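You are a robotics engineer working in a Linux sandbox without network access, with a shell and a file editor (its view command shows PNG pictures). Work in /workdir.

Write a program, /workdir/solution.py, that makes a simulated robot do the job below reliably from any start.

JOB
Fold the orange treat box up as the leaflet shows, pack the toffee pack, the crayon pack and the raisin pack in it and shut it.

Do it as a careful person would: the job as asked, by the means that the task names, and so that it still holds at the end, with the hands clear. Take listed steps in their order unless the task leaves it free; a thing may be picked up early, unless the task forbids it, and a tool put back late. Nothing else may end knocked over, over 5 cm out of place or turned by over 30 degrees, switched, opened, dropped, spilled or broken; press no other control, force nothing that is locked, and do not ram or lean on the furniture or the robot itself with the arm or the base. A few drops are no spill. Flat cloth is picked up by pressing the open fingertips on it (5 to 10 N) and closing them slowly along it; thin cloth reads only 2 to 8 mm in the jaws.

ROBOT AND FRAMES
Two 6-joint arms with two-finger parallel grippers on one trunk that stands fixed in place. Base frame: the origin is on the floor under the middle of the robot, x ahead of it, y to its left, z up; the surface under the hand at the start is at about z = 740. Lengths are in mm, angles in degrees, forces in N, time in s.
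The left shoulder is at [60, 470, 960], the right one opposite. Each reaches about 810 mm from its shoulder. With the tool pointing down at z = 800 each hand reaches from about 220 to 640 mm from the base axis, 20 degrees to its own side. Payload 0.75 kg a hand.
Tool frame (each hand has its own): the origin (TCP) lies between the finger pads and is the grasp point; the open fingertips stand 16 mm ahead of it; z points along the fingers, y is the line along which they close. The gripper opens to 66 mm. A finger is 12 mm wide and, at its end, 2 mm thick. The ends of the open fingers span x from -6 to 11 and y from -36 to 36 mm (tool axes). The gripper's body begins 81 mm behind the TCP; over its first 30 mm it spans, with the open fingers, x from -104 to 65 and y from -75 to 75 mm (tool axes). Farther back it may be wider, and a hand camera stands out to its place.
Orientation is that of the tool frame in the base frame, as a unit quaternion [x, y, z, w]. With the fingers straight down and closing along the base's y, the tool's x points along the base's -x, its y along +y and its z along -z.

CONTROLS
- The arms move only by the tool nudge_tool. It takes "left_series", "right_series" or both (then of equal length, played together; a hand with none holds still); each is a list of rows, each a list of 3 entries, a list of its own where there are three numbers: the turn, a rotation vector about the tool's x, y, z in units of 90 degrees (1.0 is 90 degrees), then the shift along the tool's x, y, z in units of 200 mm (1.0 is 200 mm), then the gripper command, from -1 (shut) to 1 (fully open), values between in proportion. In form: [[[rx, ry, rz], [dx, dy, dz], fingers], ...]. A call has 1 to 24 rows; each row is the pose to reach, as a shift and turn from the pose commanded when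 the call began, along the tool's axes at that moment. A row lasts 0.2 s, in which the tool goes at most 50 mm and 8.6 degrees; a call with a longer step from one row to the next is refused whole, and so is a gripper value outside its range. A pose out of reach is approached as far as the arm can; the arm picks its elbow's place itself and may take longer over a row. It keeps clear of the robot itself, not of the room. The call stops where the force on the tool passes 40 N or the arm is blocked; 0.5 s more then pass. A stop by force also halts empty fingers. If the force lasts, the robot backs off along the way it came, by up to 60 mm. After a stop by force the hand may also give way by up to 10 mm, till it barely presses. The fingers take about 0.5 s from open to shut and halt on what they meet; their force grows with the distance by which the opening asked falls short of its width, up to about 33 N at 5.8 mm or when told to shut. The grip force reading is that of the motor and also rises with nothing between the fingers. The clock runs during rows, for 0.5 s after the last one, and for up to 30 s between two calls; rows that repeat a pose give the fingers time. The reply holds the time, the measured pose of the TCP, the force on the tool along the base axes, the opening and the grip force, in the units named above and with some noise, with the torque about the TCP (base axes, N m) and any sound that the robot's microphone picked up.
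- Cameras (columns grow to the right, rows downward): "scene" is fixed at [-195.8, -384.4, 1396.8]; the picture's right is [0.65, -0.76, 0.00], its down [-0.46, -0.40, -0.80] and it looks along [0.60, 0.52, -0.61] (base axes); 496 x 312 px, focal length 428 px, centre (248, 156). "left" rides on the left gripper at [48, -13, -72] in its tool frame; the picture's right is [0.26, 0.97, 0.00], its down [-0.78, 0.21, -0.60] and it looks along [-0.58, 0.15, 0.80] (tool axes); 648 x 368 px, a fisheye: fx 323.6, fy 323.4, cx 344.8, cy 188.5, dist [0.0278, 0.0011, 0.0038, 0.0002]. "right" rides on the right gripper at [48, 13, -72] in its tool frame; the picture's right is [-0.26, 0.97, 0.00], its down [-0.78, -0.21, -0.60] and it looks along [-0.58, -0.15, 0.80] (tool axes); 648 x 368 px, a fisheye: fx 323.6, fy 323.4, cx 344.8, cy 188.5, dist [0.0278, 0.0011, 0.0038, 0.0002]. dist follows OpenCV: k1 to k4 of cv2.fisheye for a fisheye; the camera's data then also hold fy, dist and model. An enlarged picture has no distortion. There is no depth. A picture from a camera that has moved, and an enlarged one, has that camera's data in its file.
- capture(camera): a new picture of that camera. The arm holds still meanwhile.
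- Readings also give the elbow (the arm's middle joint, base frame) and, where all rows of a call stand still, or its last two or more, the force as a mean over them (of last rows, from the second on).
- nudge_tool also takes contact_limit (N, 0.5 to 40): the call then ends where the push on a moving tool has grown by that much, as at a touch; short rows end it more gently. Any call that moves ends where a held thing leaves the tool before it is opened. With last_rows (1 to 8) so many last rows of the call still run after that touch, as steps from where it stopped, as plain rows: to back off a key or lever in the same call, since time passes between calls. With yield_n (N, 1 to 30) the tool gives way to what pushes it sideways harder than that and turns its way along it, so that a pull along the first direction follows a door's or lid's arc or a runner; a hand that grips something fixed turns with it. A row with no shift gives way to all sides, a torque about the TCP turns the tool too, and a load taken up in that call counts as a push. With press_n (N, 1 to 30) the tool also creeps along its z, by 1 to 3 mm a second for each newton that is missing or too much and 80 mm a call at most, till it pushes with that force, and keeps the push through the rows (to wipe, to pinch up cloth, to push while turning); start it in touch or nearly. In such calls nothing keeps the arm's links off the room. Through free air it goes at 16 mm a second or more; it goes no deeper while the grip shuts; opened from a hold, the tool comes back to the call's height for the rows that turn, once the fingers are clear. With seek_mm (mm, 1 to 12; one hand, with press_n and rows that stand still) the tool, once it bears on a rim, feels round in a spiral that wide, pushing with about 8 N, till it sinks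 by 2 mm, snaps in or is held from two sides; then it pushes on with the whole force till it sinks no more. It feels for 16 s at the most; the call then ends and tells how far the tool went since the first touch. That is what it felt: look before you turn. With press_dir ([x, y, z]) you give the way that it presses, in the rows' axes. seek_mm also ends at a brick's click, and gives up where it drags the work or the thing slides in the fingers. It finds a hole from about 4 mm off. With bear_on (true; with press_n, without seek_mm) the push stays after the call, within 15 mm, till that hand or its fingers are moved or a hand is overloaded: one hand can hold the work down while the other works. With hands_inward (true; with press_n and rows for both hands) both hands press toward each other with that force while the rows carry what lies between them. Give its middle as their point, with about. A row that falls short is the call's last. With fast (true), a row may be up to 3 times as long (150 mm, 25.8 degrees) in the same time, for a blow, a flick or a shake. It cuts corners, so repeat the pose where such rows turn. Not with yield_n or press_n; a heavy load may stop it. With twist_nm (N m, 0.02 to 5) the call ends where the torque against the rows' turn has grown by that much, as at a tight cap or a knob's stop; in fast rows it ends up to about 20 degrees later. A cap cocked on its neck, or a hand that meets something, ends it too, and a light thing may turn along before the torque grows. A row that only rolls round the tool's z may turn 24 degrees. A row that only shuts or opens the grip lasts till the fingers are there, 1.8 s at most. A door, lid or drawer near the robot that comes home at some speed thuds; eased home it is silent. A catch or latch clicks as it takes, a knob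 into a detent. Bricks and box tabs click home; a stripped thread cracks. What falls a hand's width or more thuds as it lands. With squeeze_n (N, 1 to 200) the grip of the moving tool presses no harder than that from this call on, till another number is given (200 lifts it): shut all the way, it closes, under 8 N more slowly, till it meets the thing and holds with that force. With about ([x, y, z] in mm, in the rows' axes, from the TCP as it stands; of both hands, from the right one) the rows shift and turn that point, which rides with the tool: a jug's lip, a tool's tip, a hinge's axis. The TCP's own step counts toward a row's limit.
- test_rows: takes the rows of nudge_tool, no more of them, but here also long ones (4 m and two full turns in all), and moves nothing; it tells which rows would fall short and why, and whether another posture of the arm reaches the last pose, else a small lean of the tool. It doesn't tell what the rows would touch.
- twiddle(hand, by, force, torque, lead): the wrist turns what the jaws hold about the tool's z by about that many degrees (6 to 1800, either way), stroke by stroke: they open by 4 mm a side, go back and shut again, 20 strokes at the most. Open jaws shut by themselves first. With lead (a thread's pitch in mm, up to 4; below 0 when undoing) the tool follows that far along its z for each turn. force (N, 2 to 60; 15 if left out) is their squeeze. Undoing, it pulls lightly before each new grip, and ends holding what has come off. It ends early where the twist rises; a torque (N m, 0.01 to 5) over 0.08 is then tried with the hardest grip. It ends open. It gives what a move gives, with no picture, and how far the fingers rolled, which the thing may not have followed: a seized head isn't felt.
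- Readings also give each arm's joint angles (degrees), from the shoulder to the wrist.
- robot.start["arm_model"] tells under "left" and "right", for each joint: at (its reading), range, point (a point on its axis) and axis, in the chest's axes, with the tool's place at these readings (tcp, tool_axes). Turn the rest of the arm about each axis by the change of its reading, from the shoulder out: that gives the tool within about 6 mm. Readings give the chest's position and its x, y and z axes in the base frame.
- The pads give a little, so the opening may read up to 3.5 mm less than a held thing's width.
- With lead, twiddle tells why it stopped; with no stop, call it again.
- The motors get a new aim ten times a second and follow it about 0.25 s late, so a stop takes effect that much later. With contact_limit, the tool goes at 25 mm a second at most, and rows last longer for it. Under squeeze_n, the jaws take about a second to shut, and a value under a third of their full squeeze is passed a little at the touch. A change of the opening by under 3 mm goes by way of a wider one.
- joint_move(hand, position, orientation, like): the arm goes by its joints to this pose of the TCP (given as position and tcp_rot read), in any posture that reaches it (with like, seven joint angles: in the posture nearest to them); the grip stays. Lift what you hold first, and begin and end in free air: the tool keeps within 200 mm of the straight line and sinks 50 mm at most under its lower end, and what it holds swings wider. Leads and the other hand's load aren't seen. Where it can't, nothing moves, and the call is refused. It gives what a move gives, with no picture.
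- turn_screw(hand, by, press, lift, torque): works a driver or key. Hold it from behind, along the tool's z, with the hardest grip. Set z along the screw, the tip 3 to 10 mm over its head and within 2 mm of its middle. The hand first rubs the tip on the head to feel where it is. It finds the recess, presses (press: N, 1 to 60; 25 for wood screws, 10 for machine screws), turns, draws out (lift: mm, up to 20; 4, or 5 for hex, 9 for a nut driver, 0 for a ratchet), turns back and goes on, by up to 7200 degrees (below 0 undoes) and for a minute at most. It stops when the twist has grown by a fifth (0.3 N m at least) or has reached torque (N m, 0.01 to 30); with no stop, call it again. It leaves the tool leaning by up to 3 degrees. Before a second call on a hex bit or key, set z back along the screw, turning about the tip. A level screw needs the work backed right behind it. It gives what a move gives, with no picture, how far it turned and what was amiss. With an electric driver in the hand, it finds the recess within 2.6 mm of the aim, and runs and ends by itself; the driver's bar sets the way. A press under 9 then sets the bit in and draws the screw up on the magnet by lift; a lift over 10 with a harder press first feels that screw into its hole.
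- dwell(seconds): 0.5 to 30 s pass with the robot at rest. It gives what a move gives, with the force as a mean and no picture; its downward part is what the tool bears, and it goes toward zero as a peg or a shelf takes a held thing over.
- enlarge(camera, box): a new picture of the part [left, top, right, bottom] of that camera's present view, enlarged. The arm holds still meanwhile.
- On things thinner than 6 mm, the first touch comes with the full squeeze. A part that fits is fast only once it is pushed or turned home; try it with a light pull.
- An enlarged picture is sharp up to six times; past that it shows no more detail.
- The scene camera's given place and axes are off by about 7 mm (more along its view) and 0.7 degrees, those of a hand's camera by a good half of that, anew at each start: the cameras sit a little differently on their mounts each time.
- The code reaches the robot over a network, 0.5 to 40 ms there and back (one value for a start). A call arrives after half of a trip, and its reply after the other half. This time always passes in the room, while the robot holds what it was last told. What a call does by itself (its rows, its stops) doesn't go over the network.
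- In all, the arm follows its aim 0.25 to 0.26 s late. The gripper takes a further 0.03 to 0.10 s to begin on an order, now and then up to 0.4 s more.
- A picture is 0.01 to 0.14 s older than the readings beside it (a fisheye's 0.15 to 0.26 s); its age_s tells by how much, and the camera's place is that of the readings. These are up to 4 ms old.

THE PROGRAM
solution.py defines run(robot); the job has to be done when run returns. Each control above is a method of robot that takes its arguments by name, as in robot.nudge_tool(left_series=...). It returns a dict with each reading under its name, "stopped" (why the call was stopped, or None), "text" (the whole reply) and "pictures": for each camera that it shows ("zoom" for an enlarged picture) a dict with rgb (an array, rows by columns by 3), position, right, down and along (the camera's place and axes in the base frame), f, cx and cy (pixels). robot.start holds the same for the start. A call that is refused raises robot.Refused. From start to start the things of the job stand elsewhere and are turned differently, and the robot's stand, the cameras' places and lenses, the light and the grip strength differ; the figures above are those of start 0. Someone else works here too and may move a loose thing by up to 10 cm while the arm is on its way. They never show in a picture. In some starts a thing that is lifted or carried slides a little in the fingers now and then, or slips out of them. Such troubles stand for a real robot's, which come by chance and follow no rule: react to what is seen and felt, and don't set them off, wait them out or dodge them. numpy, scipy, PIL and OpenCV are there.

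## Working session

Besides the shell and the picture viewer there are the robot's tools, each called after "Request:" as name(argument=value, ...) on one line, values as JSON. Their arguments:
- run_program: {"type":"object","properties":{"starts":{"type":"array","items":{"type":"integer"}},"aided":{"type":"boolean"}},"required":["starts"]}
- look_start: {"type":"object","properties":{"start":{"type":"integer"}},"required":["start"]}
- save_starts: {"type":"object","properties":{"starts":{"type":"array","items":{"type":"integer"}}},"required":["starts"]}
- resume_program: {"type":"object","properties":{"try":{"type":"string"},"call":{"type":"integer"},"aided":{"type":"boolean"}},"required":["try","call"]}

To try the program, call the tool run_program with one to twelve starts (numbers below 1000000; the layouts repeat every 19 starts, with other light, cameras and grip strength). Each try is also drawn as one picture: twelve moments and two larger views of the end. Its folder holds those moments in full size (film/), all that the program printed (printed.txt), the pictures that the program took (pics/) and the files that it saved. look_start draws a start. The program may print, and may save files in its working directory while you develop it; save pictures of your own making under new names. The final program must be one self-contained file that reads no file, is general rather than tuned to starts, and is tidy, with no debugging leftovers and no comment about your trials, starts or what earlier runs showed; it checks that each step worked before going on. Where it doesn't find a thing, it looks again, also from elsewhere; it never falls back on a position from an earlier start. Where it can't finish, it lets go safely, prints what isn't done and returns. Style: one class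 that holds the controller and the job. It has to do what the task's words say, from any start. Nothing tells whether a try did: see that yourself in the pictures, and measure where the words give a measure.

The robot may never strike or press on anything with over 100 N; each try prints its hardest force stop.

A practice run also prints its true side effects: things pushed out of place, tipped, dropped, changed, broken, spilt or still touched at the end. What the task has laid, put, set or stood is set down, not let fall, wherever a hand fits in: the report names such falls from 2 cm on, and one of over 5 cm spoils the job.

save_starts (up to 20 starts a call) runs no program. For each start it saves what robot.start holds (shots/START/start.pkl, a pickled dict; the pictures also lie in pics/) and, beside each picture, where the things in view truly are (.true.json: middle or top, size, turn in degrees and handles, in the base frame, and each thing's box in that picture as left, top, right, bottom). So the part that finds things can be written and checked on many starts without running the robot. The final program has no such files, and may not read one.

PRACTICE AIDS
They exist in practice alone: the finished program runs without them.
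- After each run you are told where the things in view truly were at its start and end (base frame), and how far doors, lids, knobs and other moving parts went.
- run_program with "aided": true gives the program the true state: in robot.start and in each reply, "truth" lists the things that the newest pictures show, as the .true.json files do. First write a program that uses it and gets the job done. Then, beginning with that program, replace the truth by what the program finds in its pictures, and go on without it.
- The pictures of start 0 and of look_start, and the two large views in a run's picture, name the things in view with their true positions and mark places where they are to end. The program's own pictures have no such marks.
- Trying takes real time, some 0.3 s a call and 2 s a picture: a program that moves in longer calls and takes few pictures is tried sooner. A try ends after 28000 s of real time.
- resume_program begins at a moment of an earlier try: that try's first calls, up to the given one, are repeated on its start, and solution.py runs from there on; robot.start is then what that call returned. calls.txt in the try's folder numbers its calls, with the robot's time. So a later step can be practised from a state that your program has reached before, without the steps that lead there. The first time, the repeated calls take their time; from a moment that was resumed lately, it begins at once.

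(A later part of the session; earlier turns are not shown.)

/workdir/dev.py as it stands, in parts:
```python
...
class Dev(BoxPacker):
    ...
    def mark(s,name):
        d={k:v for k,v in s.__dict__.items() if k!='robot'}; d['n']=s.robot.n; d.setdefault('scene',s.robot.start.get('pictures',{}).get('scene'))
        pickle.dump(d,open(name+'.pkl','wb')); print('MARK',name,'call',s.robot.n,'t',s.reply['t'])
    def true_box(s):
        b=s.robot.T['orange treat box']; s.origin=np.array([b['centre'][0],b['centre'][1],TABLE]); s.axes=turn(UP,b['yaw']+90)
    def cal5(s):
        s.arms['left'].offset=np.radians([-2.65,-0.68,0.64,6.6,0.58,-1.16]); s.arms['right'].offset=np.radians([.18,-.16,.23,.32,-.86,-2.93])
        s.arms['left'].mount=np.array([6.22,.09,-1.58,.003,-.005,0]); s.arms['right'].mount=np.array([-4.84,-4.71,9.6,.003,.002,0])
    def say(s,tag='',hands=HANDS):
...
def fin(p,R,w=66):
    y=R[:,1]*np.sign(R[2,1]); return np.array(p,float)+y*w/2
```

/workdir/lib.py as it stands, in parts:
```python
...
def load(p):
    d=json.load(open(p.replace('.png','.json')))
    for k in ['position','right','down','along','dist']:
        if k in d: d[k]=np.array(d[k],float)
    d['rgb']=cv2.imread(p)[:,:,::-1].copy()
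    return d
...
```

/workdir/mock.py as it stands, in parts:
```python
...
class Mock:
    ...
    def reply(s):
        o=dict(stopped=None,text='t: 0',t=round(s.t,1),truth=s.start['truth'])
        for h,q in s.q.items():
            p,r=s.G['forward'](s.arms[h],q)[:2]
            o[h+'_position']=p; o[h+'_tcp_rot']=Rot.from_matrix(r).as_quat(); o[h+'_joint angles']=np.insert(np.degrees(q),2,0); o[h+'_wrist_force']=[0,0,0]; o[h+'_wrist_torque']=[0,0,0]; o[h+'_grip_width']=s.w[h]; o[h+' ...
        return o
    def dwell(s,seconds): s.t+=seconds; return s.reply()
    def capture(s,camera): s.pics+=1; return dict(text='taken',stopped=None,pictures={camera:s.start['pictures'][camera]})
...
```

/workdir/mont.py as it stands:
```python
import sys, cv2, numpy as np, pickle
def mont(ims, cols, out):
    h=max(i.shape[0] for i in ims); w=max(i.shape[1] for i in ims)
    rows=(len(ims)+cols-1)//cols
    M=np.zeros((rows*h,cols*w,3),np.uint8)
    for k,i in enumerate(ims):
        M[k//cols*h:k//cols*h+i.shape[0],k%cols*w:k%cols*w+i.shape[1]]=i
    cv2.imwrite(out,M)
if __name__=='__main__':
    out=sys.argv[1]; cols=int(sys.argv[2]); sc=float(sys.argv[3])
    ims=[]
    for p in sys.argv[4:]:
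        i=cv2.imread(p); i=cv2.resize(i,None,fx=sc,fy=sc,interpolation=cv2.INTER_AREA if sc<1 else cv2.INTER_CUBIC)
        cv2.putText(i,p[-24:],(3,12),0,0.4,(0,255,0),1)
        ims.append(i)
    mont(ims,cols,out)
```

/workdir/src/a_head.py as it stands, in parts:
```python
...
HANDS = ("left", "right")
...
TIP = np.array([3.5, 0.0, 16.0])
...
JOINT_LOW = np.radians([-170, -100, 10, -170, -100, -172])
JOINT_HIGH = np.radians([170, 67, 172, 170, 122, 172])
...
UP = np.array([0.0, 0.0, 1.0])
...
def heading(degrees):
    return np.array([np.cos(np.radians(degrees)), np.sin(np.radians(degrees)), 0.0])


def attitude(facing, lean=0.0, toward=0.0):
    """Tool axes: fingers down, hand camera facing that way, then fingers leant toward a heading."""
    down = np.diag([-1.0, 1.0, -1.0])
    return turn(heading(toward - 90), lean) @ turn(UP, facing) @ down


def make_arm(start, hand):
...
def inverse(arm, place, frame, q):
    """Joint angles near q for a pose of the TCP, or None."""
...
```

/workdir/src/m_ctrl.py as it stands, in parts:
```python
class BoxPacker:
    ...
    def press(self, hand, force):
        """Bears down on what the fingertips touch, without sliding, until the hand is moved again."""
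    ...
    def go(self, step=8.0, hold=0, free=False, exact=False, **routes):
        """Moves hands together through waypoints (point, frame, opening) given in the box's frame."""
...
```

Request:
run_program(starts=[5], aided=true)

```text
start 5: the program crashed; ended at 19 s after 14 calls; force stops 1, the hardest at 40 N; side effects: treat box is still touched; picture: runs/016_start5/film.png
truly, at the start (base frame, mm): orange treat box middle [399.0, 89.0, 741.0], turned -88.0 degrees; toffee pack middle [337.0, -168.0, 749.0], turned -99.0 degrees; orange treat box inside top [403.0, 89.0, 743.0], turned -88.0 degrees; crayon pack middle [540.0, -110.0, 748.0], turned -93.0 degrees; raisin pack middle [519.0, -186.0, 749.0], turned -90.0 degrees; orange treat box back wall middle [475.0, 91.0, 741.0], turned to -0.0 degrees (shut 90.0, open 0.0); orange treat box front wall middle [323.0, 86.0, 741.0], turned to 0.0 degrees (shut 90.0, open 0.0); orange treat box left outer wall middle [395.0, 197.0, 741.0], turned to -0.0 degrees (shut 90.0, open 0.0); orange treat box left back ear middle [470.0, 193.0, 741.0], turned to 0.0 degrees (shut 90.0, open 0.0); orange treat box left front ear middle [321.0, 188.0, 741.0], turned to -0.0 degrees (shut 90.0, open 0.0); orange treat box left wall top middle [394.0, 224.0, 741.0], turned to -0.0 degrees (shut 90.0, open 0.0); orange treat box right outer wall middle [403.0, -19.0, 741.0], turned to -0.0 degrees (shut 90.0, open 0.0); orange treat box left inner wall middle [393.0, 251.0, 741.0], turned to 0.0 degrees (shut 90.0, open 0.0); orange treat box right back ear middle [477.0, -11.0, 741.0], turned to 0.0 degrees (shut 90.0, open 0.0); orange treat box right front ear middle [328.0, -16.0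, 741.0], turned to -0.0 degrees (shut 90.0, open 0.0); orange treat box lid middle [549.0, 94.0, 741.0], turned to -0.0 degrees (shut 90.0, open 0.0)
truly, at the end (base frame, mm): orange treat box middle [413.0, 90.0, 741.0], turned -91.0 degrees; toffee pack middle [337.0, -168.0, 749.0], turned -99.0 degrees; orange treat box inside top [417.0, 90.0, 743.0], turned -91.0 degrees; crayon pack middle [540.0, -110.0, 748.0], turned -93.0 degrees; raisin pack middle [519.0, -186.0, 749.0], turned -90.0 degrees; orange treat box front wall middle [338.0, 91.0, 742.0], turned to 2.1 degrees (shut 90.0, open 0.0); orange treat box left front ear middle [340.0, 193.0, 742.0], turned to 0.0 degrees (shut 90.0, open 0.0); orange treat box left outer wall middle [415.0, 198.0, 742.0], turned to 1.1 degrees (shut 90.0, open 0.0); orange treat box left wall top middle [416.0, 225.0, 742.0], turned to -0.0 degrees (shut 90.0, open 0.0); orange treat box back wall middle [490.0, 88.0, 742.0], turned to 0.1 degrees (shut 90.0, open 0.0); orange treat box right front ear middle [337.0, -11.0, 742.0], turned to 0.0 degrees (shut 90.0, open 0.0); orange treat box right outer wall middle [412.0, -18.0, 742.0], turned to 0.4 degrees (shut 90.0, open 0.0); orange treat box left inner wall middle [416.0, 252.0, 743.0], turned to -0.0 degrees (shut 90.0, open 0.0); orange treat box left back ear middle [490.0, 191.0, 742.0], turned to 0.0 degrees (shut 90.0, open 0.0); orange treat box right wall top middle [411.0, -46.0, 742.0], turned to -0.0 degrees (shut 90.0, open 0.0); orange treat box right back ear middle [487.0, -14.0, 742.0], turned to 0.2 degrees (shut 90.0, open 0.0)
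truly, parts that move: orange treat box back wall turns from 90 (shut) to 0 (open) degrees: -0 at the start, -0 to 0.2 on the way, 0.1 at the end; orange treat box front wall turns from 90 (shut) to 0 (open) degrees: 0 at the start, 0 to 14.3 on the way, 2.1 at the end; orange treat box left outer wall turns from 90 (shut) to 0 (open) degrees: -0 at the start, -0 to 1.2 on the way, 1.1 at the end; orange treat box left back ear turns from 90 (shut) to 0 (open) degrees: 0 at the start, 0 to 0 on the way, 0 at the end; orange treat box left front ear turns from 90 (shut) to 0 (open) degrees: -0 at the start, -0 to -0 on the way, 0 at the end; orange treat box left wall top turns from 90 (shut) to 0 (open) degrees: -0 at the start, -0.1 to -0 on the way, -0 at the end; orange treat box right outer wall turns from 90 (shut) to 0 (open) degrees: -0 at the start, -0 to 0.5 on the way, 0.4 at the end; orange treat box left inner wall turns from 90 (shut) to 0 (open) degrees: 0 at the start, 0 to 0 on the way, -0 at the end
6 touch L[-72.6  29.8   2.6] e[-0.6  1.8  1.1] box[0. 0. 1.] 0 t0 
      [-0.6, 1.1, 8.3] 65.9 0.0
7 close L[-69.3  27.2   2.9] e[-0.3 -0.8  1.2] box[ 3. -2.  2.] 0 t0 
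      [-2.5, 4.0, 1.9] 59.8 0.1
8 press L[-69.3  27.2   2.8] e[-0.3 -0.8  0.7] box[ 3. -2.  1.] 0 t0 
      [7.5, -7.5, 26.8] 59.8 0.5
9 squeeze L[-69.4  27.4   2.9] e[-1.9 -0.6  0.6] box[ 3. -2.  1.] 0 t0 
      [-0.5, -2.6, 21.8] 58.2 16.4
10 tilt 5 L[-68.8  27.5   5.7] e[-0.8 -0.5 -0.5] box[ 3. -2.  1.] 0 t0 F=8
      [-4.7, 0.8, 22.5] 57.9 15.1
11 tilt 12 L[-66.7  28.6   9. ] e[ 0.7  0.6 -1. ] box[ 4. -2.  1.] -1 t0 F=14
      [-9.1, 0.8, 23.6] 56.6 16.2
12 tilt 20 L[-54.5  32.2   9. ] e[11.1  4.2 -5. ] box[ 5. -0.  1.] -2 t0 F=2 lo=1
      [-3.9, -2.9, 22.2] 34.6 0.1
13 tilt 30 L[-44.9  33.   11.2] e[ 9.1  5.  -2.2] box[12.  1.  1.] -3 t0 F=2 lo=1
      [-14.3, 1.7, 33.4] 32.3 0.0
   ! 14 stops so far: 1, the hardest at 40 N | stopped in row 3 (left hand): the force on the tool passed its limit at 40 N (the readings are from after the stop); the commanded pose is now the measured one
Traceback (most recent call last):
  File "solution.py", line 363, in run
    trial((-39,28),180,-90,22,16,(5,12,20,30,38))
    ~~~~~^^^^^^^^^^^^^^^^^^^^^^^^^^^^^^^^^^^^^^^^
  File "solution.py", line 358, in trial
    c.go(step=8,left=[pin(a(3.5+t/25),out,facing,t,c.reply['left_grip_width'],36)]); rep('tilt %d'%t)
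    ~~~~^^^^^^^^^^^^^^^^^^^^^^^^^^^^^^^^^^^^^^^^^^^^^^^^^^^^^^^^^^^^^^^^^^^^^^^^^^^
  File "solution.py", line 284, in go
    self.follow(paths, hold=max(hold, int(exact)), free=free or exact)
    ~~~~~~~~~~~^^^^^^^^^^^^^^^^^^^^^^^^^^^^^^^^^^^^^^^^^^^^^^^^^^^^^^^
  File "solution.py", line 225, in follow
    self.send(tracks)
    ~~~~~~~~~^^^^^^^^
  File "solution.py", line 206, in send
    raise GiveUp("a move was cut short: %s" % (self.reply["stopped"] or "out of reach"))
<run_path>.GiveUp: a move was cut short: stopped in row 3 (left hand): the force on the tool passed its limit at 40 N (the readings are from after the stop); the commanded pose is now the measured one
```

```bash
cd /workdir
cat >> dev.py <<'E'
MOCK=lambda c: type(c.robot.r).__name__=='Mock'
def pin(a,out,facing,tilt,w,g=None):
    R=attitude(facing,tilt,out); d=heading(out)*np.cos(np.radians(tilt))+UP*np.sin(np.radians(tilt))
    return (np.array(a,float)+d*w/2,R,w if g is None else g)
def rep(c,t,h): c.say(t,[h]); print('     ',c.reply[h+'_wrist_force'],c.reply[h+'_grip_width'],c.reply[h+'_gripper_force'])
def pinch(c,h,xy,out,facing,push=12,sq=8,top=45):
    a=lambda z:(xy[0],xy[1],z); G=lambda *r,**k:c.go(**k,**{h:list(r)})
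    G(pin(a(60),out,facing,-2.6,66),pin(a(10),out,facing,-2.6,66),step=30,exact=True)
    G(pin(a(3),out,facing,-2.6,66),step=3,hold=1); G(pin(a(3),out,facing,-2.6,60),step=3,hold=1)
    c.arms[h].push=-push*UP*(not MOCK(c)); G(pin(a(3.5),out,facing,-2.6,60),step=3)
    c.options=dict(squeeze_n=sq); G(pin(a(3.5),out,facing,-2.6,57,40),step=6,hold=1); rep(c,'squeeze',h)
    G(*[pin(a(3.5+t/25),out,facing,t,57.5-t*t/420,36) for t in np.linspace(0,top,10)],step=12); rep(c,'tilted',h)
    c.arms[h].push=np.zeros(3); w=57.5-top*top/420
    G(pin(a(9),out,facing,top,w,36),pin(a(12),out,facing,top,66,66),step=6,hold=1)
    G(pin(a(60),out,facing,top*.6,66,66),step=20); rep(c,'away',h)
def arc(hinge,out,r,deg,off=0):
    a=np.radians(deg); u=heading(out)*np.cos(a)+UP*np.sin(a); n=heading(out)*np.sin(a)-UP*np.cos(a)
    return np.array(hinge,float)+u*r+n*off
E
cat > ex/e4.py <<'E'
def run(robot):
    c=Dev(robot); c.cal5(); c.true_box(); h='left'
    pinch(c,h,(-70,68),90,0); c.true_box(); c.mark('ear')
    H=attitude(70,35,70); A=attitude(0,45,-90); P=(-72,80,1.5)
    c.go(step=30,exact=True,right=[((10,-30,100),H,66),((10,-30,12),)],left=[((-72,140,60),A,0),((-72,140,10),)])
    c.go(step=3,hold=1,right=[((10,-30,4),)]); c.press('right',12); c.true_box(); c.mark('held')
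    lo=15
    for top in (70,90,110,130,150,170):
        c.go(step=8,hold=1,left=[(arc(P,90,38,a,3),) for a in np.arange(lo,top+1,5)]); rep(c,'to %d'%top,h)
        lo=max(15,top-75)
        c.go(step=8,hold=1,left=[(arc(P,90,38,a,3),) for a in np.arange(top,lo-1,-15)]); c.say('back',[h])
    c.robot.capture(camera=h); c.robot.dwell(seconds=20); c.say('later',[h])
E
./b ex/e4.py && python3 mock.py 5 | tail -3
```

```text
mock ok t=80 calls=23 pics=1
left [ 22.  14.  69. -27.  30. -68.] [ 61.  55. 136.  97.  96.  67.]
right [ 52.  13.  72.  -1.  25. -38.] [54. 55. 82. 27. 84. 46.]
```

Request:
run_program(starts=[5], aided=true)

```text
start 5: the program ran to its end; ended at 88 s after 31 calls; force stops 0; side effects: treat box is still touched; treat box left front ear is still touched; picture: runs/017_start5/film.png
truly, at the start (base frame, mm): orange treat box middle [399.0, 89.0, 741.0], turned -88.0 degrees; toffee pack middle [337.0, -168.0, 749.0], turned -99.0 degrees; orange treat box inside top [403.0, 89.0, 743.0], turned -88.0 degrees; crayon pack middle [540.0, -110.0, 748.0], turned -93.0 degrees; raisin pack middle [519.0, -186.0, 749.0], turned -90.0 degrees; orange treat box back wall middle [475.0, 91.0, 741.0], turned to -0.0 degrees (shut 90.0, open 0.0); orange treat box front wall middle [323.0, 86.0, 741.0], turned to 0.0 degrees (shut 90.0, open 0.0); orange treat box left outer wall middle [395.0, 197.0, 741.0], turned to -0.0 degrees (shut 90.0, open 0.0); orange treat box left back ear middle [470.0, 193.0, 741.0], turned to 0.0 degrees (shut 90.0, open 0.0); orange treat box left front ear middle [321.0, 188.0, 741.0], turned to -0.0 degrees (shut 90.0, open 0.0); orange treat box left wall top middle [394.0, 224.0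, 741.0], turned to -0.0 degrees (shut 90.0, open 0.0); orange treat box right outer wall middle [403.0, -19.0, 741.0], turned to -0.0 degrees (shut 90.0, open 0.0); orange treat box left inner wall middle [393.0, 251.0, 741.0], turned to 0.0 degrees (shut 90.0, open 0.0); orange treat box right back ear middle [477.0, -11.0, 741.0], turned to 0.0 degrees (shut 90.0, open 0.0); orange treat box right front ear middle [328.0, -16.0, 741.0], turned to -0.0 degrees (shut 90.0, open 0.0); orange treat box lid middle [549.0, 94.0, 741.0], turned to -0.0 degrees (shut 90.0, open 0.0)
truly, at the end (base frame, mm): orange treat box middle [401.0, 78.0, 741.0], turned -85.0 degrees; toffee pack middle [337.0, -168.0, 749.0], turned -99.0 degrees; orange treat box inside top [405.0, 78.0, 743.0], turned -85.0 degrees; crayon pack middle [540.0, -110.0, 748.0], turned -93.0 degrees; raisin pack middle [519.0, -186.0, 749.0], turned -90.0 degrees; orange treat box left front ear middle [320.0, 151.0, 764.0], turned to 90.9 degrees (shut 90.0, open 0.0); orange treat box right outer wall middle [410.0, -30.0, 742.0], turned to 0.2 degrees (shut 90.0, open 0.0); orange treat box back wall middle [477.0, 84.0, 742.0], turned to 0.1 degrees (shut 90.0, open 0.0); orange treat box left outer wall middle [392.0, 185.0, 742.0], turned to 0.3 degrees (shut 90.0, open 0.0); orange treat box front wall middle [325.0, 71.0, 741.0], turned to 0.0 degrees (shut 90.0, open 0.0); orange treat box left wall top middle [389.0, 213.0, 742.0], turned to -0.0 degrees (shut 90.0, open 0.0); orange treat box right back ear middle [484.0, -18.0, 742.0], turned to 0.1 degrees (shut 90.0, open 0.0); orange treat box right wall top middle [412.0, -58.0, 742.0], turned to -0.0 degrees (shut 90.0, open 0.0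); orange treat box right front ear middle [335.0, -30.0, 742.0], turned to 0.2 degrees (shut 90.0, open 0.0); orange treat box left inner wall middle [387.0, 240.0, 742.0], turned to -0.0 degrees (shut 90.0, open 0.0); orange treat box right inner wall middle [414.0, -85.0, 742.0], turned to -0.0 degrees (shut 90.0, open 0.0)
truly, parts that move: orange treat box back wall turns from 90 (shut) to 0 (open) degrees: -0 at the start, -0.1 to 0.1 on the way, 0.1 at the end; orange treat box front wall turns from 90 (shut) to 0 (open) degrees: 0 at the start, 0 to 0.2 on the way, 0 at the end; orange treat box left outer wall turns from 90 (shut) to 0 (open) degrees: -0 at the start, -0 to 0.4 on the way, 0.3 at the end; orange treat box left back ear turns from 90 (shut) to 0 (open) degrees: 0 at the start, 0 to 0 on the way, 0 at the end; orange treat box left front ear turns from 90 (shut) to 0 (open) degrees: -0 at the start, -0 to 166.8 on the way, 90.9 at the end; orange treat box left wall top turns from 90 (shut) to 0 (open) degrees: -0 at the start, -0 to -0 on the way, -0 at the end; orange treat box right outer wall turns from 90 (shut) to 0 (open) degrees: -0 at the start, -0 to 0.4 on the way, 0.2 at the end; orange treat box left inner wall turns from 90 (shut) to 0 (open) degrees: 0 at the start, 0 to 0 on the way, -0 at the end
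8 squeeze L[-69.4  99.4   2.5] e[0.6 3.  0.3] box[0. 1. 2.] 0 t0 
      [-1.9, 5.4, 14.8] 56.6 5.7
9 tilted L[-69.   84.1  23. ] e[ 1.  -2.5 -0.9] box[ 2. -1.  2.] 2 t0 lfe=54
      [-1.4, 13.3, 25.4] 51.5 5.1
11 away L[-68.7  96.9  76.3] e[ 1.3 -0.5  1.4] box[ 4. -7.  2.] 2 t0 lfe=23
      [2.4, -3.4, -0.7] 65.9 0.0
MARK ear call 11 t 15.2
MARK held call 17 t 24.1
18 to 70 L[-69.7  95.   38.7] e[ 2.3 -0.8  2.5] box[-1. -1.  1.] 0 t0 lfe=71
      [-0.5, 1.8, -3.0] 0.0 0.0
19 back L[-70.1 115.3  15.5] e[ 1.9 -0.4  0.6] box[-1. -1.  1.] 0 t0 lfe=34
20 to 90 L[-69.1  83.1  41.1] e[2.9 0.1 1.6] box[-1. -1.  1.] 0 t0 lfe=88
      [-1.6, 1.8, 0.6] 0.0 0.0
21 back L[-70.1 116.8  10.2] e[ 1.9 -0.7  1.8] box[-1. -1.  1.] 0 t0 lfe=44
22 to 110 L[-69.9  69.7  39.4] e[ 2.1 -0.1  1.1] box[-1. -2.  1.] 0 t0 lfe=107
      [-2.0, 3.7, 1.9] 0.0 0.0
23 back L[-70.7 111.6  21.6] e[ 1.3 -1.3  0.7] box[-1. -2.  1.] 0 t0 lfe=54
24 to 130 L[-69.1  58.1  33.4] e[2.9 0.2 0.8] box[-1. -2.  1.] 0 t0 lfe=126
      [-1.1, 2.7, 1.4] 0.0 0.0
25 back L[-70.7 103.4  31.7] e[ 1.3 -0.8  0.8] box[-1. -2.  1.] 0 t0 lfe=64
26 to 150 L[-70.   48.3  23.8] e[ 2.  -0.3  0.7] box[-1. -2.  1.] 0 t0 lfe=147
      [-1.3, 1.9, 2.1] 0.0 0.1
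27 back L[-68.4  91.9  40.7] e[ 3.6 -0.9  3.3] box[-1. -2.  1.] 0 t0 lfe=76
28 to 170 L[-70.1  42.4  13. ] e[ 1.9 -0.7  1.9] box[-1. -2.  1.] 0 t0 lfe=167
      [-1.8, 2.2, 2.3] 0.0 0.1
29 back L[-70.4  79.2  43.1] e[ 1.6 -0.5  3.5] box[-1. -2.  1.] 0 t0 lfe=93
31 later L[-70.4  79.2  43.1] e[ 1.6 -0.5  3.5] box[-1. -2.  1.] 0 t0 lfe=91
```

```bash
cd /workdir
cat > ex/e5.py <<'E'
def run(robot):
    c=Dev(robot,state='/workdir/runs/017_start5/held.pkl'); h='left'
    A=attitude(0,58,-90); X=28
    c.go(step=30,exact=True,left=[((-72,150,60),),(fin((X,196,40),A),A,66),(fin((X,196,8),A),)]); c.say('near',[h]); print(fin((0,0,0),A))
    for z in (4,2,0.5): c.go(step=3,hold=1,left=[(fin((X,196,z),A),)]); rep(c,'z %.1f'%z,h)
    c.robot.capture(camera=h); c.mark('wedge')
    for y in (192,188,184,180,176,172,166):
        c.go(step=2,hold=1,left=[(fin((X,y,2),A),)]); rep(c,'y %d'%y,h)
    c.robot.capture(camera=h)
    for y,z in ((166,8),(164,15),(160,25)):
        c.go(step=3,hold=1,left=[(fin((X,y,z),A),)]); rep(c,'up %d'%z,h)
    c.robot.capture(camera=h)
E
./b ex/e5.py && python3 mock.py 5 | tail -3
```

```text
      [0, 0, 0] 66.0 0
mock ok t=20 calls=17 pics=3
left [  7.  18. 118.  74.  39. -63.] [ 24.  39. 138.  88.  57. -54.]
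```

Request:
resume_program(try="runs/017_start5", call=17, aided=true)

```text
start 5: the program crashed; ended at 28 s after 2 calls; force stops 0; side effects: eyelet bucket is still touched; picture: runs/018_start5/film.png
truly, at the start (base frame, mm): orange treat box middle [399.0, 89.0, 741.0], turned -88.0 degrees; toffee pack middle [337.0, -168.0, 749.0], turned -99.0 degrees; orange treat box inside top [403.0, 89.0, 743.0], turned -88.0 degrees; crayon pack middle [540.0, -110.0, 748.0], turned -93.0 degrees; raisin pack middle [519.0, -186.0, 749.0], turned -90.0 degrees; orange treat box back wall middle [475.0, 91.0, 741.0], turned to -0.0 degrees (shut 90.0, open 0.0); orange treat box front wall middle [323.0, 86.0, 741.0], turned to 0.0 degrees (shut 90.0, open 0.0); orange treat box left outer wall middle [395.0, 197.0, 741.0], turned to -0.0 degrees (shut 90.0, open 0.0); orange treat box left back ear middle [470.0, 193.0, 741.0], turned to 0.0 degrees (shut 90.0, open 0.0); orange treat box left front ear middle [321.0, 188.0, 741.0], turned to -0.0 degrees (shut 90.0, open 0.0); orange treat box left wall top middle [394.0, 224.0, 741.0], turned to -0.0 degrees (shut 90.0, open 0.0); orange treat box right outer wall middle [403.0, -19.0, 741.0], turned to -0.0 degrees (shut 90.0, open 0.0); orange treat box left inner wall middle [393.0, 251.0, 741.0], turned to 0.0 degrees (shut 90.0, open 0.0); orange treat box right back ear middle [477.0, -11.0, 741.0], turned to 0.0 degrees (shut 90.0, open 0.0); orange treat box right front ear middle [328.0, -16.0, 741.0], turned to -0.0 degrees (shut 90.0, open 0.0); orange treat box lid middle [549.0, 94.0, 741.0], turned to -0.0 degrees (shut 90.0, open 0.0)
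truly, at the end (base frame, mm): orange treat box middle [401.0, 79.0, 741.0], turned -85.0 degrees; toffee pack middle [337.0, -168.0, 749.0], turned -99.0 degrees; orange treat box inside top [405.0, 79.0, 743.0], turned -85.0 degrees; crayon pack middle [540.0, -110.0, 748.0], turned -93.0 degrees; raisin pack middle [519.0, -186.0, 749.0], turned -90.0 degrees; orange treat box right outer wall middle [410.0, -29.0, 742.0], turned to 0.4 degrees (shut 90.0, open 0.0); orange treat box left inner wall middle [388.0, 241.0, 742.0], turned to -0.0 degrees (shut 90.0, open 0.0); orange treat box back wall middle [477.0, 85.0, 742.0], turned to 0.1 degrees (shut 90.0, open 0.0); orange treat box left wall top middle [390.0, 214.0, 742.0], turned to -0.0 degrees (shut 90.0, open 0.0); orange treat box front wall middle [326.0, 73.0, 742.0], turned to 0.2 degrees (shut 90.0, open 0.0); orange treat box right back ear middle [484.0, -17.0, 742.0], turned to 0.2 degrees (shut 90.0, open 0.0); orange treat box right wall top middle [412.0, -56.0, 742.0], turned to -0.0 degrees (shut 90.0, open 0.0); orange treat box right front ear middle [335.0, -29.0, 742.0], turned to 0.2 degrees (shut 90.0, open 0.0); orange treat box left outer wall middle [392.0, 187.0, 742.0], turned to 0.2 degrees (shut 90.0, open 0.0); orange treat box left back ear middle [467.0, 187.0, 742.0], turned to 0.1 degrees (shut 90.0, open 0.0); handle tip middle [359.0, 342.0, 746.0], turned 0.0 degrees
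truly, parts that move: orange treat box back wall turns from 90 (shut) to 0 (open) degrees: -0 at the start, -0.1 to 0.1 on the way, 0.1 at the end; orange treat box front wall turns from 90 (shut) to 0 (open) degrees: 0 at the start, 0 to 0.2 on the way, 0.2 at the end; orange treat box left outer wall turns from 90 (shut) to 0 (open) degrees: -0 at the start, -0 to 0.4 on the way, 0.2 at the end; orange treat box left back ear turns from 90 (shut) to 0 (open) degrees: 0 at the start, 0 to 0.1 on the way, 0.1 at the end; orange treat box left front ear turns from 90 (shut) to 0 (open) degrees: -0 at the start, -0 to 53.6 on the way, 22.7 at the end; orange treat box left wall top turns from 90 (shut) to 0 (open) degrees: -0 at the start, -0 to -0 on the way, -0 at the end; orange treat box right outer wall turns from 90 (shut) to 0 (open) degrees: -0 at the start, -0 to 0.4 on the way, 0.4 at the end; orange treat box left inner wall turns from 90 (shut) to 0 (open) degrees: 0 at the start, 0 to 0 on the way, -0 at the end
   ! 18 the left forearm leant on something, up to 20 N | hardest press of base, trunk or arm so far: 33 N
   ! 19 the left forearm leant on something, up to 36 N | hardest press of base, trunk or arm so far: 45 N | stops so far: 1 | stopped in row 2 (left hand): the arm was blocked (forearm on something outside);
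Traceback (most recent call last):
  File "solution.py", line 362, in run
    c.go(step=30,exact=True,left=[((-72,150,60),),(fin((X,196,40),A),A,66),(fin((X,196,8),A),)]); c.say('near',[h]); print(fin((0,0,0),A))
    ~~~~^^^^^^^^^^^^^^^^^^^^^^^^^^^^^^^^^^^^^^^^^^^^^^^^^^^^^^^^^^^^^^^^^^^^^^^^^^^^^^^^^^^^^^^^
  File "solution.py", line 286, in go
    self.settle(list(routes))
    ~~~~~~~~~~~^^^^^^^^^^^^^^
  File "solution.py", line 258, in settle
    self.follow({hand: [(self.arms[hand].goal, self.arms[hand].width)] for hand in late}, hold=1)
    ~~~~~~~~~~~^^^^^^^^^^^^^^^^^^^^^^^^^^^^^^^^^^^^^^^^^^^^^^^^^^^^^^^^^^^^^^^^^^^^^^^^^^^^^^^^^^
  File "solution.py", line 225, in follow
    self.send(tracks)
    ~~~~~~~~~^^^^^^^^
  File "solution.py", line 206, in send
    raise GiveUp("a move was cut short: %s" % (self.reply["stopped"] or "out of reach"))
<run_path>.GiveUp: a move was cut short: stopped in row 2 (left hand): the arm was blocked (forearm on something outside); the commanded pose is now the measured one
```

```bash
cd /workdir
python3 - <<'E'
import json,glob,collections,numpy as np
D=collections.defaultdict(list)
for n in range(19):
    T={}
    for f in glob.glob(f'shots/{n}/pics/*.true.json'):
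        for t in json.load(open(f))['things']: T[t['name']]=t
    b=T['orange treat box']; s='%2d box %s %4d'%(n,b['centre'][:2],b['yaw']+90)
    for k in ('toffee pack','crayon pack','raisin pack'):
        if k in T: s+=' %s%s'%(k[0],[int(v) for v in T[k]['centre'][:2]])
    print(s)
    for k,t in T.items():
        if 'treat box' not in k and 'pack' not in k: D[k].append((t.get('centre') or t.get('top'))+list(t.get('size',[0,0,0])+[0])[:3])
for k,v in D.items():
    v=np.array(v); print(k,len(v),v.min(0),v.max(0))
E
```

```text
 0 box [400.0, 152.0]   28 t[276, -139] c[388, -91] r[421, -159]
 1 box [301.0, 156.0]   10 t[288, -147] c[526, -20] r[424, -157]
 2 box [371.0, 100.0]    9 t[311, -162] c[408, -173] r[524, -33]
 3 box [320.0, 91.0]   26 t[257, -163] c[524, -23] r[493, -107]
 4 box [372.0, 101.0]  -27 t[262, -110] c[360, -141] r[453, -165]
 5 box [399.0, 89.0]    2 t[337, -168] c[540, -110] r[519, -186]
 6 box [328.0, 157.0]   12 t[278, -51] c[499, -18] r[533, -128]
 7 box [365.0, 108.0]  -19 t[254, -112] c[421, -116] r[532, -90]
 8 box [352.0, 73.0]  -30 t[312, -162] c[414, -150] r[518, -164]
 9 box [369.0, 139.0]  -15 t[252, -88] c[417, -76] r[502, -163]
10 box [360.0, 168.0]   -8 t[399, -58] c[266, -131] r[449, -165]
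11 box [286.0, 144.0]   15 t[308, -170] c[485, -4] r[398, -101]
12 box [370.0, 160.0]  -31 t[265, -41] c[376, -33] r[449, -144]
13 box [300.0, 144.0]  -26 t[253, -137] c[499, -55] r[516, -132]
14 box [356.0, 96.0]  -20 t[309, -141] c[405, -117] r[536, -151]
15 box [362.0, 140.0]   32 t[264, -43] c[347, -158] r[516, -125]
16 box [438.0, 126.0]   16 t[367, -118] c[462, -114] r[552, -127]
17 box [337.0, 163.0]   13 t[303, -159] c[469, -44] r[549, -149]
18 box [406.0, 111.0]   26 t[359, -102] c[472, -165] r[488, -102]
mug 7 [ 597. -330.  927.  116.   78.   95.] [ 647. -330.  927.  116.   78.   95.]
ball of twine 1 [572. 298. 776.  74.  74.  72.] [572. 298. 776.  74.  74.  72.]
tipped twine 1 [420. 416. 742.   0.   0.   0.] [420. 416. 742.   0.   0.   0.]
handle tip 1 [309. 392. 746.  12.  12.  31.] [309. 392. 746.  12.  12.  31.]
```

```bash
cd /workdir && rm -f v/a.png && python3 mont.py v/a.png 3 1.0 shots/{0,1,2,3,7,9}/pics/000_scene.png && grep -n "HALF" -A12 vis0.py | head -40
```

```text
5:HALF=[(-89.5,0),(-91,5.5),(-95,9.3),(-100,10.7),(-100,81.7),(-98.5,81.7),(-96.5,104),(-81,128.3),(-57.5,128.3),(-54,124.5),(-54,81),(-51.5,81),(-51.5,84),(-52.7,90),(-52.7,134),(-48.7,134),(-45.8,187.5),(-9.7,187.5),(-8,190.5),
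6-(8,190.5),(9.7,187.5),(45.8,187.5),(48.7,134),(52.7,134),(52.7,90),(51.5,84),(51.5,81),(54,81),(54,124.5),(57.5,128.3),(81,128.3),(96.5,104),(98.5,81.7),(101,81.7),(101,73),(102.5,73),(104,79),(109,86),(118,95),(130,104),(145,112.6),(179,112.6),(194,73.5),(201,73.5),(201,68.2),(221,68.2),(229,67.5),(236,63),(241,56),(242.7,46),(242.7,0)]
7:OUT=np.array(HALF+[(x,-y) for x,y in HALF[-2:0:-1]],float)
8-def samples(step=4):
9-    P=[];N=[]
10-    for a,b in zip(OUT,np.roll(OUT,-1,0)):
11-        L=np.linalg.norm(b-a); 
12-        if L<6: continue
13-        n=max(1,int(L/step)); d=(b-a)/L
14-        for t in (np.arange(n)+.5)/n:
15-            p=a+(b-a)*t
16-            if 50<abs(p[0])<56 and 78<abs(p[1])<124: continue
17-            if 98<p[0]<108 and abs(p[1])<92: continue
18-            P.append(p);N.append([-d[1],d[0]])
19-    return np.array(P),np.array(N)
```

View /workdir/v/a.png

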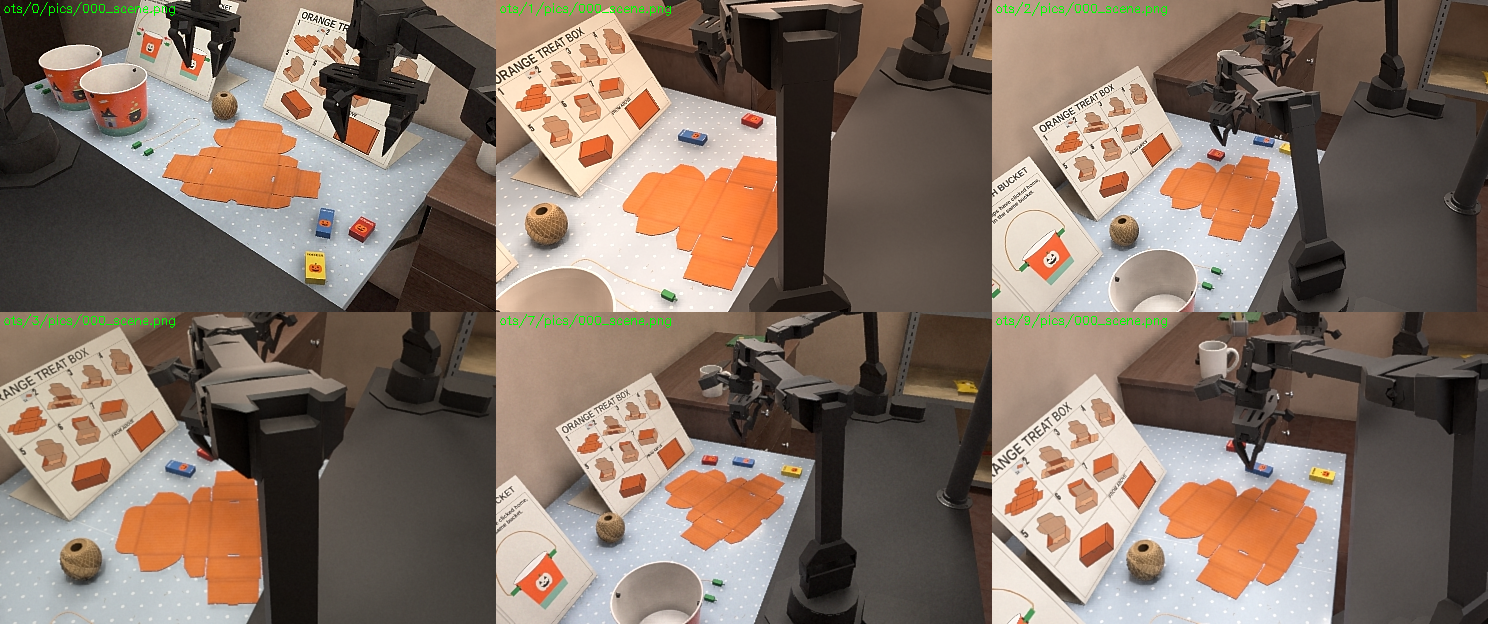

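```bash
cd /workdir && cat > ex/e5.py <<'E'
def run(robot):
    c=Dev(robot,state='/workdir/runs/017_start5/held.pkl'); h='left'
    A=attitude(0,52,-90); X=70
    c.go(step=30,exact=True,left=[((-72,140,60),),(fin((X,136,40),A),A,66),(fin((X,136,8),A),)]); c.say('near',[h]); print(fin((0,0,0),A))
    for z in (4,2,0.5): c.go(step=3,hold=1,left=[(fin((X,136,z),A),)]); rep(c,'z %.1f'%z,h)
    c.robot.capture(camera=h); c.mark('wedge')
    for y in (133,130,127,124,120,116,110):
        c.go(step=2,hold=1,left=[(fin((X,y,2.3),A),)]); rep(c,'y %d'%y,h)
    c.robot.capture(camera=h)
    for y,z in ((110,8),(108,15),(104,25)):
        c.go(step=3,hold=1,left=[(fin((X,y,z),A),)]); rep(c,'up %d'%z,h)
    c.robot.capture(camera=h)
E
./b ex/e5.py && python3 mock.py 5 | tail -3
```

```text
      [0, 0, 0] 66.0 0
mock ok t=20 calls=17 pics=3
left [ 17.  19. 104.  69.  38. -61.] [ 25.  42. 137.  88.  49. -39.]
```

Request:
resume_program(try="runs/017_start5", call=17, aided=true)

```text
start 5: the program ran to its end; ended at 43 s after 18 calls; force stops 0; side effects: treat box is still touched; treat box left back ear is still touched; picture: runs/019_start5/film.png
truly, at the start (base frame, mm): orange treat box middle [399.0, 89.0, 741.0], turned -88.0 degrees; toffee pack middle [337.0, -168.0, 749.0], turned -99.0 degrees; orange treat box inside top [403.0, 89.0, 743.0], turned -88.0 degrees; crayon pack middle [540.0, -110.0, 748.0], turned -93.0 degrees; raisin pack middle [519.0, -186.0, 749.0], turned -90.0 degrees; orange treat box back wall middle [475.0, 91.0, 741.0], turned to -0.0 degrees (shut 90.0, open 0.0); orange treat box front wall middle [323.0, 86.0, 741.0], turned to 0.0 degrees (shut 90.0, open 0.0); orange treat box left outer wall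 middle [395.0, 197.0, 741.0], turned to -0.0 degrees (shut 90.0, open 0.0); orange treat box left back ear middle [470.0, 193.0, 741.0], turned to 0.0 degrees (shut 90.0, open 0.0); orange treat box left front ear middle [321.0, 188.0, 741.0], turned to -0.0 degrees (shut 90.0, open 0.0); orange treat box left wall top middle [394.0, 224.0, 741.0], turned to -0.0 degrees (shut 90.0, open 0.0); orange treat box right outer wall middle [403.0, -19.0, 741.0], turned to -0.0 degrees (shut 90.0, open 0.0); orange treat box left inner wall middle [393.0, 251.0, 741.0], turned to 0.0 degrees (shut 90.0, open 0.0); orange treat box right back ear middle [477.0, -11.0, 741.0], turned to 0.0 degrees (shut 90.0, open 0.0); orange treat box right front ear middle [328.0, -16.0, 741.0], turned to -0.0 degrees (shut 90.0, open 0.0); orange treat box lid middle [549.0, 94.0, 741.0], turned to -0.0 degrees (shut 90.0, open 0.0)
truly, at the end (base frame, mm): orange treat box middle [404.0, 76.0, 741.0], turned -88.0 degrees; toffee pack middle [337.0, -168.0, 749.0], turned -99.0 degrees; orange treat box inside top [408.0, 76.0, 743.0], turned -88.0 degrees; crayon pack middle [540.0, -110.0, 748.0], turned -93.0 degrees; raisin pack middle [519.0, -186.0, 749.0], turned -90.0 degrees; orange treat box left back ear middle [474.0, 178.0, 753.0], turned to 30.5 degrees (shut 90.0, open 0.0); orange treat box right outer wall middle [408.0, -32.0, 742.0], turned to 0.2 degrees (shut 90.0, open 0.0); orange treat box back wall middle [480.0, 79.0, 741.0], turned to 0.0 degrees (shut 90.0, open 0.0); orange treat box front wall middle [328.0, 72.0, 742.0], turned to 0.2 degrees (shut 90.0, open 0.0); orange treat box right back ear middle [483.0, -23.0, 742.0], turned to 0.1 degrees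 (shut 90.0, open 0.0); orange treat box left outer wall middle [399.0, 184.0, 742.0], turned to 0.3 degrees (shut 90.0, open 0.0); orange treat box left lid wing middle [551.0, 172.0, 742.0], turned to 0.2 degrees (shut 90.0, open 0.0); orange treat box left wall top middle [398.0, 211.0, 742.0], turned to -0.0 degrees (shut 90.0, open 0.0); orange treat box right wall top middle [409.0, -60.0, 742.0], turned to -0.0 degrees (shut 90.0, open 0.0); orange treat box right front ear middle [333.0, -29.0, 742.0], turned to 0.2 degrees (shut 90.0, open 0.0); orange treat box left inner wall middle [397.0, 238.0, 742.0], turned to -0.0 degrees (shut 90.0, open 0.0)
truly, parts that move: orange treat box back wall turns from 90 (shut) to 0 (open) degrees: -0 at the start, -0 to 0.1 on the way, 0 at the end; orange treat box front wall turns from 90 (shut) to 0 (open) degrees: 0 at the start, 0 to 0.2 on the way, 0.2 at the end; orange treat box left outer wall turns from 90 (shut) to 0 (open) degrees: -0 at the start, -0 to 0.4 on the way, 0.3 at the end; orange treat box left back ear turns from 90 (shut) to 0 (open) degrees: 0 at the start, 0 to 30.5 on the way, 30.5 at the end; orange treat box left front ear turns from 90 (shut) to 0 (open) degrees: -0 at the start, -0 to 22.7 on the way, 22.7 at the end; orange treat box left wall top turns from 90 (shut) to 0 (open) degrees: -0 at the start, -0 to -0 on the way, -0 at the end; orange treat box right outer wall turns from 90 (shut) to 0 (open) degrees: -0 at the start, -0 to 0.2 on the way, 0.2 at the end; orange treat box left inner wall turns from 90 (shut) to 0 (open) degrees: 0 at the start, 0 to 0 on the way, -0 at the end
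19 near L[ 70.1 115.3  33.7] e[ 0.1 -0.4 -0.3] box[0. 0. 1.] 0 t0 
[ -0.  -20.3  26. ]
20 z 4.0 L[ 70.4 115.7  29.6] e[ 0.4 -0.  -0.4] box[-0. -1.  1.] 0 t0 
      [-3.7, 0.4, 1.8] 65.9 0.0
21 z 2.0 L[ 71.1 115.9  28.5] e[1.1 0.2 0.5] box[-1. -1.  1.] 0 t0 
      [-0.8, 0.4, 3.3] 65.6 0.0
22 z 0.5 L[ 71.1 115.8  28.5] e[1.1 0.1 2. ] box[-1. -1.  1.] 0 t0 
      [-0.3, 3.5, 5.7] 65.6 0.1
MARK wedge call 23 t 30.7
24 y 133 L[ 69.9 112.6  29.2] e[-0.1 -0.1  0.9] box[-1. -1.  1.] 0 t0 
      [-0.1, -0.1, -2.0] 65.9 0.1
25 y 130 L[ 70.8 110.   28.8] e[0.8 0.3 0.5] box[-1. -1.  1.] 0 t0 
      [-3.4, 2.5, 3.3] 65.9 0.1
26 y 127 L[ 71.6 109.   28.8] e[1.6 2.3 0.5] box[-1. -1.  1.] 0 t0 
      [-4.0, 5.3, 5.7] 65.9 0.1
27 y 124 L[ 71.6 106.5  28.7] e[1.6 2.8 0.4] box[-1. -1.  1.] 0 t0 
      [-4.6, 5.0, 4.7] 65.9 0.0
28 y 120 L[ 72.8 105.2  28.5] e[2.8 5.5 0.2] box[-1. -1.  1.] -1 t0 
      [-8.2, 11.1, 6.8] 65.9 0.1
29 y 116 L[ 74.8 103.7  28.4] e[4.8 8.  0.1] box[-0. -2.  1.] -1 t0 
      [-8.0, 12.4, 9.1] 65.9 0.1
30 y 110 L[ 76.5 101.6  28.3] e[ 6.5 11.9  0. ] box[ 1. -3.  1.] -2 t0 
      [-7.8, 15.8, 9.8] 65.9 0.0
32 up 8 L[ 76.6 101.   30.3] e[ 6.6 11.3 -3.7] box[ 1. -3.  1.] -2 t0 lbe=3
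      [3.7, 9.5, -2.1] 65.9 0.3
33 up 15 L[77.5 99.6 37.5] e[ 7.5 11.9 -3.5] box[ 1. -4.  1.] -2 t0 lbe=11
      [-1.9, 11.0, -0.8] 65.9 0.4
34 up 25 L[78.5 93.2 51.4] e[8.5 9.5 0.4] box[ 2. -4.  1.] -3 t0 lbe=30
      [-0.8, 9.0, 1.7] 65.9 0.0
```

```bash
cd /workdir
cat > ex/e5.py <<'E'
def run(robot):
    c=Dev(robot,state='/workdir/runs/017_start5/held.pkl'); h='left'
    A=attitude(90,28,0); Y=45; P=(-51.5,Y,1.5)
    c.go(step=30,exact=True,left=[((-72,140,70),),(fin((-106,Y,50),A),A,66),(fin((-106,Y,8),A),)]); c.say('near',[h]); print(fin((0,0,0),A))
    for z in (4,1.5): c.go(step=3,hold=1,left=[(fin((-106,Y,z),A),)]); rep(c,'z %.1f'%z,h)
    c.mark('wedge')
    for x in (-101,-96,-90):
        c.go(step=2,hold=1,left=[(fin((x,Y,2.3),A),)]); rep(c,'x %d'%x,h)
    c.robot.capture(camera=h)
    for a in (6,12,18,24,30,40,50):
        c.go(step=3,left=[(fin(arc(P,180,48.5,a)+[10,0,1],A),)]); rep(c,'up %d'%a,h)
    c.robot.capture(camera=h); c.mark('up')
    c.go(step=8,hold=1,left=[(fin(arc(P,180,70,40),A),)]); rep(c,'off',h)
E
./b ex/e5.py && python3 mock.py 5 | grep -v "^  *\[" | tail -30 | cut -c1-100 | grep -i "gap\|mock\|left\|Error"
```

```text
Traceback (most recent call last):
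  File "/workdir/mock.py", line 43, in <module>
    G['run'](m)
    ~~~~~~~~^^^
  File "/workdir/solution.py", line 362, in run
    c.go(step=30,exact=True,left=[((-72,140,70),),(fin((-106,Y,50),A),A,66),(fin((-106,Y,8),A),)]); c.say('near',[h]); print(fin((0,0,0),A))
    ~~~~^^^^^^^^^^^^^^^^^^^^^^^^^^^^^^^^^^^^^^^^^^^^^^^^^^^^^^^^^^^^^^^^^^^^^^^^^^^^^^^^^^^^^^^^^^
  File "/workdir/solution.py", line 283, in go
    paths[hand] = self.plan(hand, poses, step)
                  ~~~~~~~~~^^^^^^^^^^^^^^^^^^^
  File "/workdir/solution.py", line 246, in plan
    raise GiveUp("the %s hand cannot reach %s" % (hand, np.round(to_tip)))
<run_path>.GiveUp: the left hand cannot reach [322. 118. 805.]
```

```bash
cd /workdir && cat > kin.py <<'E'
import pickle,numpy as np,glob
exec(open('src/a_head.py').read())
np.set_printoptions(precision=0,suppress=True,linewidth=200)
S=pickle.load(open('shots/5/start.pkl','rb')); AR={h:make_arm(S,h) for h in HANDS}
def ik(h,tip,R):
    a=AR[h]; tip=np.array(tip,float); out=[]
    for q4 in (0,1.2,-1.2):
      for q6 in (0,2,-2):
        q=a.rest.copy(); q[3]=q4; q[5]=q6; q[1]=.6; q[4]=1.0
        q=inverse(a,tip-R@TIP,R,q)
        if q is None: continue
        q=(q+np.pi)%(2*np.pi)-np.pi
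        if np.all(q>JOINT_LOW) and np.all(q<JOINT_HIGH) and not any(np.abs(q-o).max()<.05 for o in out): out.append(q)
    return out
def show(h,tip,*att):
    print(h,tip,att,[np.degrees(q) for q in ik(h,tip,attitude(*att))])
E
python3 - <<'E'
from kin import *
for att in [(90,0,0),(-90,0,0),(90,28,0),(-90,28,0),(0,0,0),(180,0,0),(0,45,-90),(90,15,0)]: show('left',(320,120,750),*att)
for att in [(90,0,0),(-90,0,0),(90,28,0),(-90,28,0),(70,35,70),(0,35,90),(90,35,90),(-90,35,45)]: show('right',(320,60,750),*att)
E
```

```text
left (320, 120, 750) (90, 0, 0) [array([ 53.,  34., 100.,   0.,  46., 143.])]
left (320, 120, 750) (-90, 0, 0) [array([ 54.,  35.,  98.,  -0.,  47., -36.])]
left (320, 120, 750) (90, 28, 0) [array([  65.,   31.,  113.,  -51.,   34., -162.]), array([ 65.,  31., 113., 129., -34.,  18.])]
left (320, 120, 750) (-90, 28, 0) [array([ 66.,  32., 112., -49.,  34.,  17.])]
left (320, 120, 750) (0, 0, 0) [array([53., 35., 99.,  0., 47., 53.])]
left (320, 120, 750) (180, 0, 0) [array([  54.,   34.,  100.,   -0.,   46., -126.])]
left (320, 120, 750) (0, 45, -90) [array([ 37.,  33., 124., 102.,  35., -58.]), array([ 37.,  33., 124., -78., -35., 122.])]
left (320, 120, 750) (90, 15, 0) [array([ 59.,  31., 108., -23.,  35., 168.])]
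right (320, 60, 750) (90, 0, 0) [array([ 64.,  67.,  34.,  -0.,  79., -26.])]
right (320, 60, 750) (-90, 0, 0) [array([ 64.,  64.,  40.,   0.,  76., 154.])]
right (320, 60, 750) (90, 28, 0) [array([ 73.,  58.,  58., -31.,  60.,  -2.])]
right (320, 60, 750) (-90, 28, 0) []
right (320, 60, 750) (70, 35, 70) [array([ 62.,  44.,  89.,  20.,  13., -26.])]
right (320, 60, 750) (0, 35, 90) [array([57., 46., 85., 46., 26., 19.])]
right (320, 60, 750) (90, 35, 90) [array([ 58.,  46.,  85.,  45.,  26., -70.]), array([  58.,   46.,   85., -135.,  -26.,  110.])]
right (320, 60, 750) (-90, 35, 45) [array([  69.,   45.,   89.,  -44.,   19., -163.]), array([ 69.,  45.,  89., 136., -19.,  17.])]
```

```bash
cd /workdir && sed -i 's/A=attitude(90,28,0)/A=attitude(90,12,0)/' ex/e5.py && ./b ex/e5.py && python3 mock.py 5 2>&1| grep -i "gap\|mock\|^left\|Error\|GiveUp"
```

```text
   GAP call 6 [21 19 18 18]
   GAP call 7 [17 15 14 14]
   GAP call 8 [12 10  8  8]
   GAP call 9 [ 9 10]
   GAP call 10 [10  9]
   GAP call 11 [9 7]
   GAP call 12 [7 3]
   GAP call 13 [5 1]
   GAP call 14 [ 0 -3 -2]
   GAP call 15 [-2 -1  0]
   GAP call 16 [ 1  5 11 17 24 24]
mock ok t=21 calls=16 pics=2
left [ 24.  13. 100. -27.   5. -63.] [ 61.  34. 139.  93.  44. 168.]
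```

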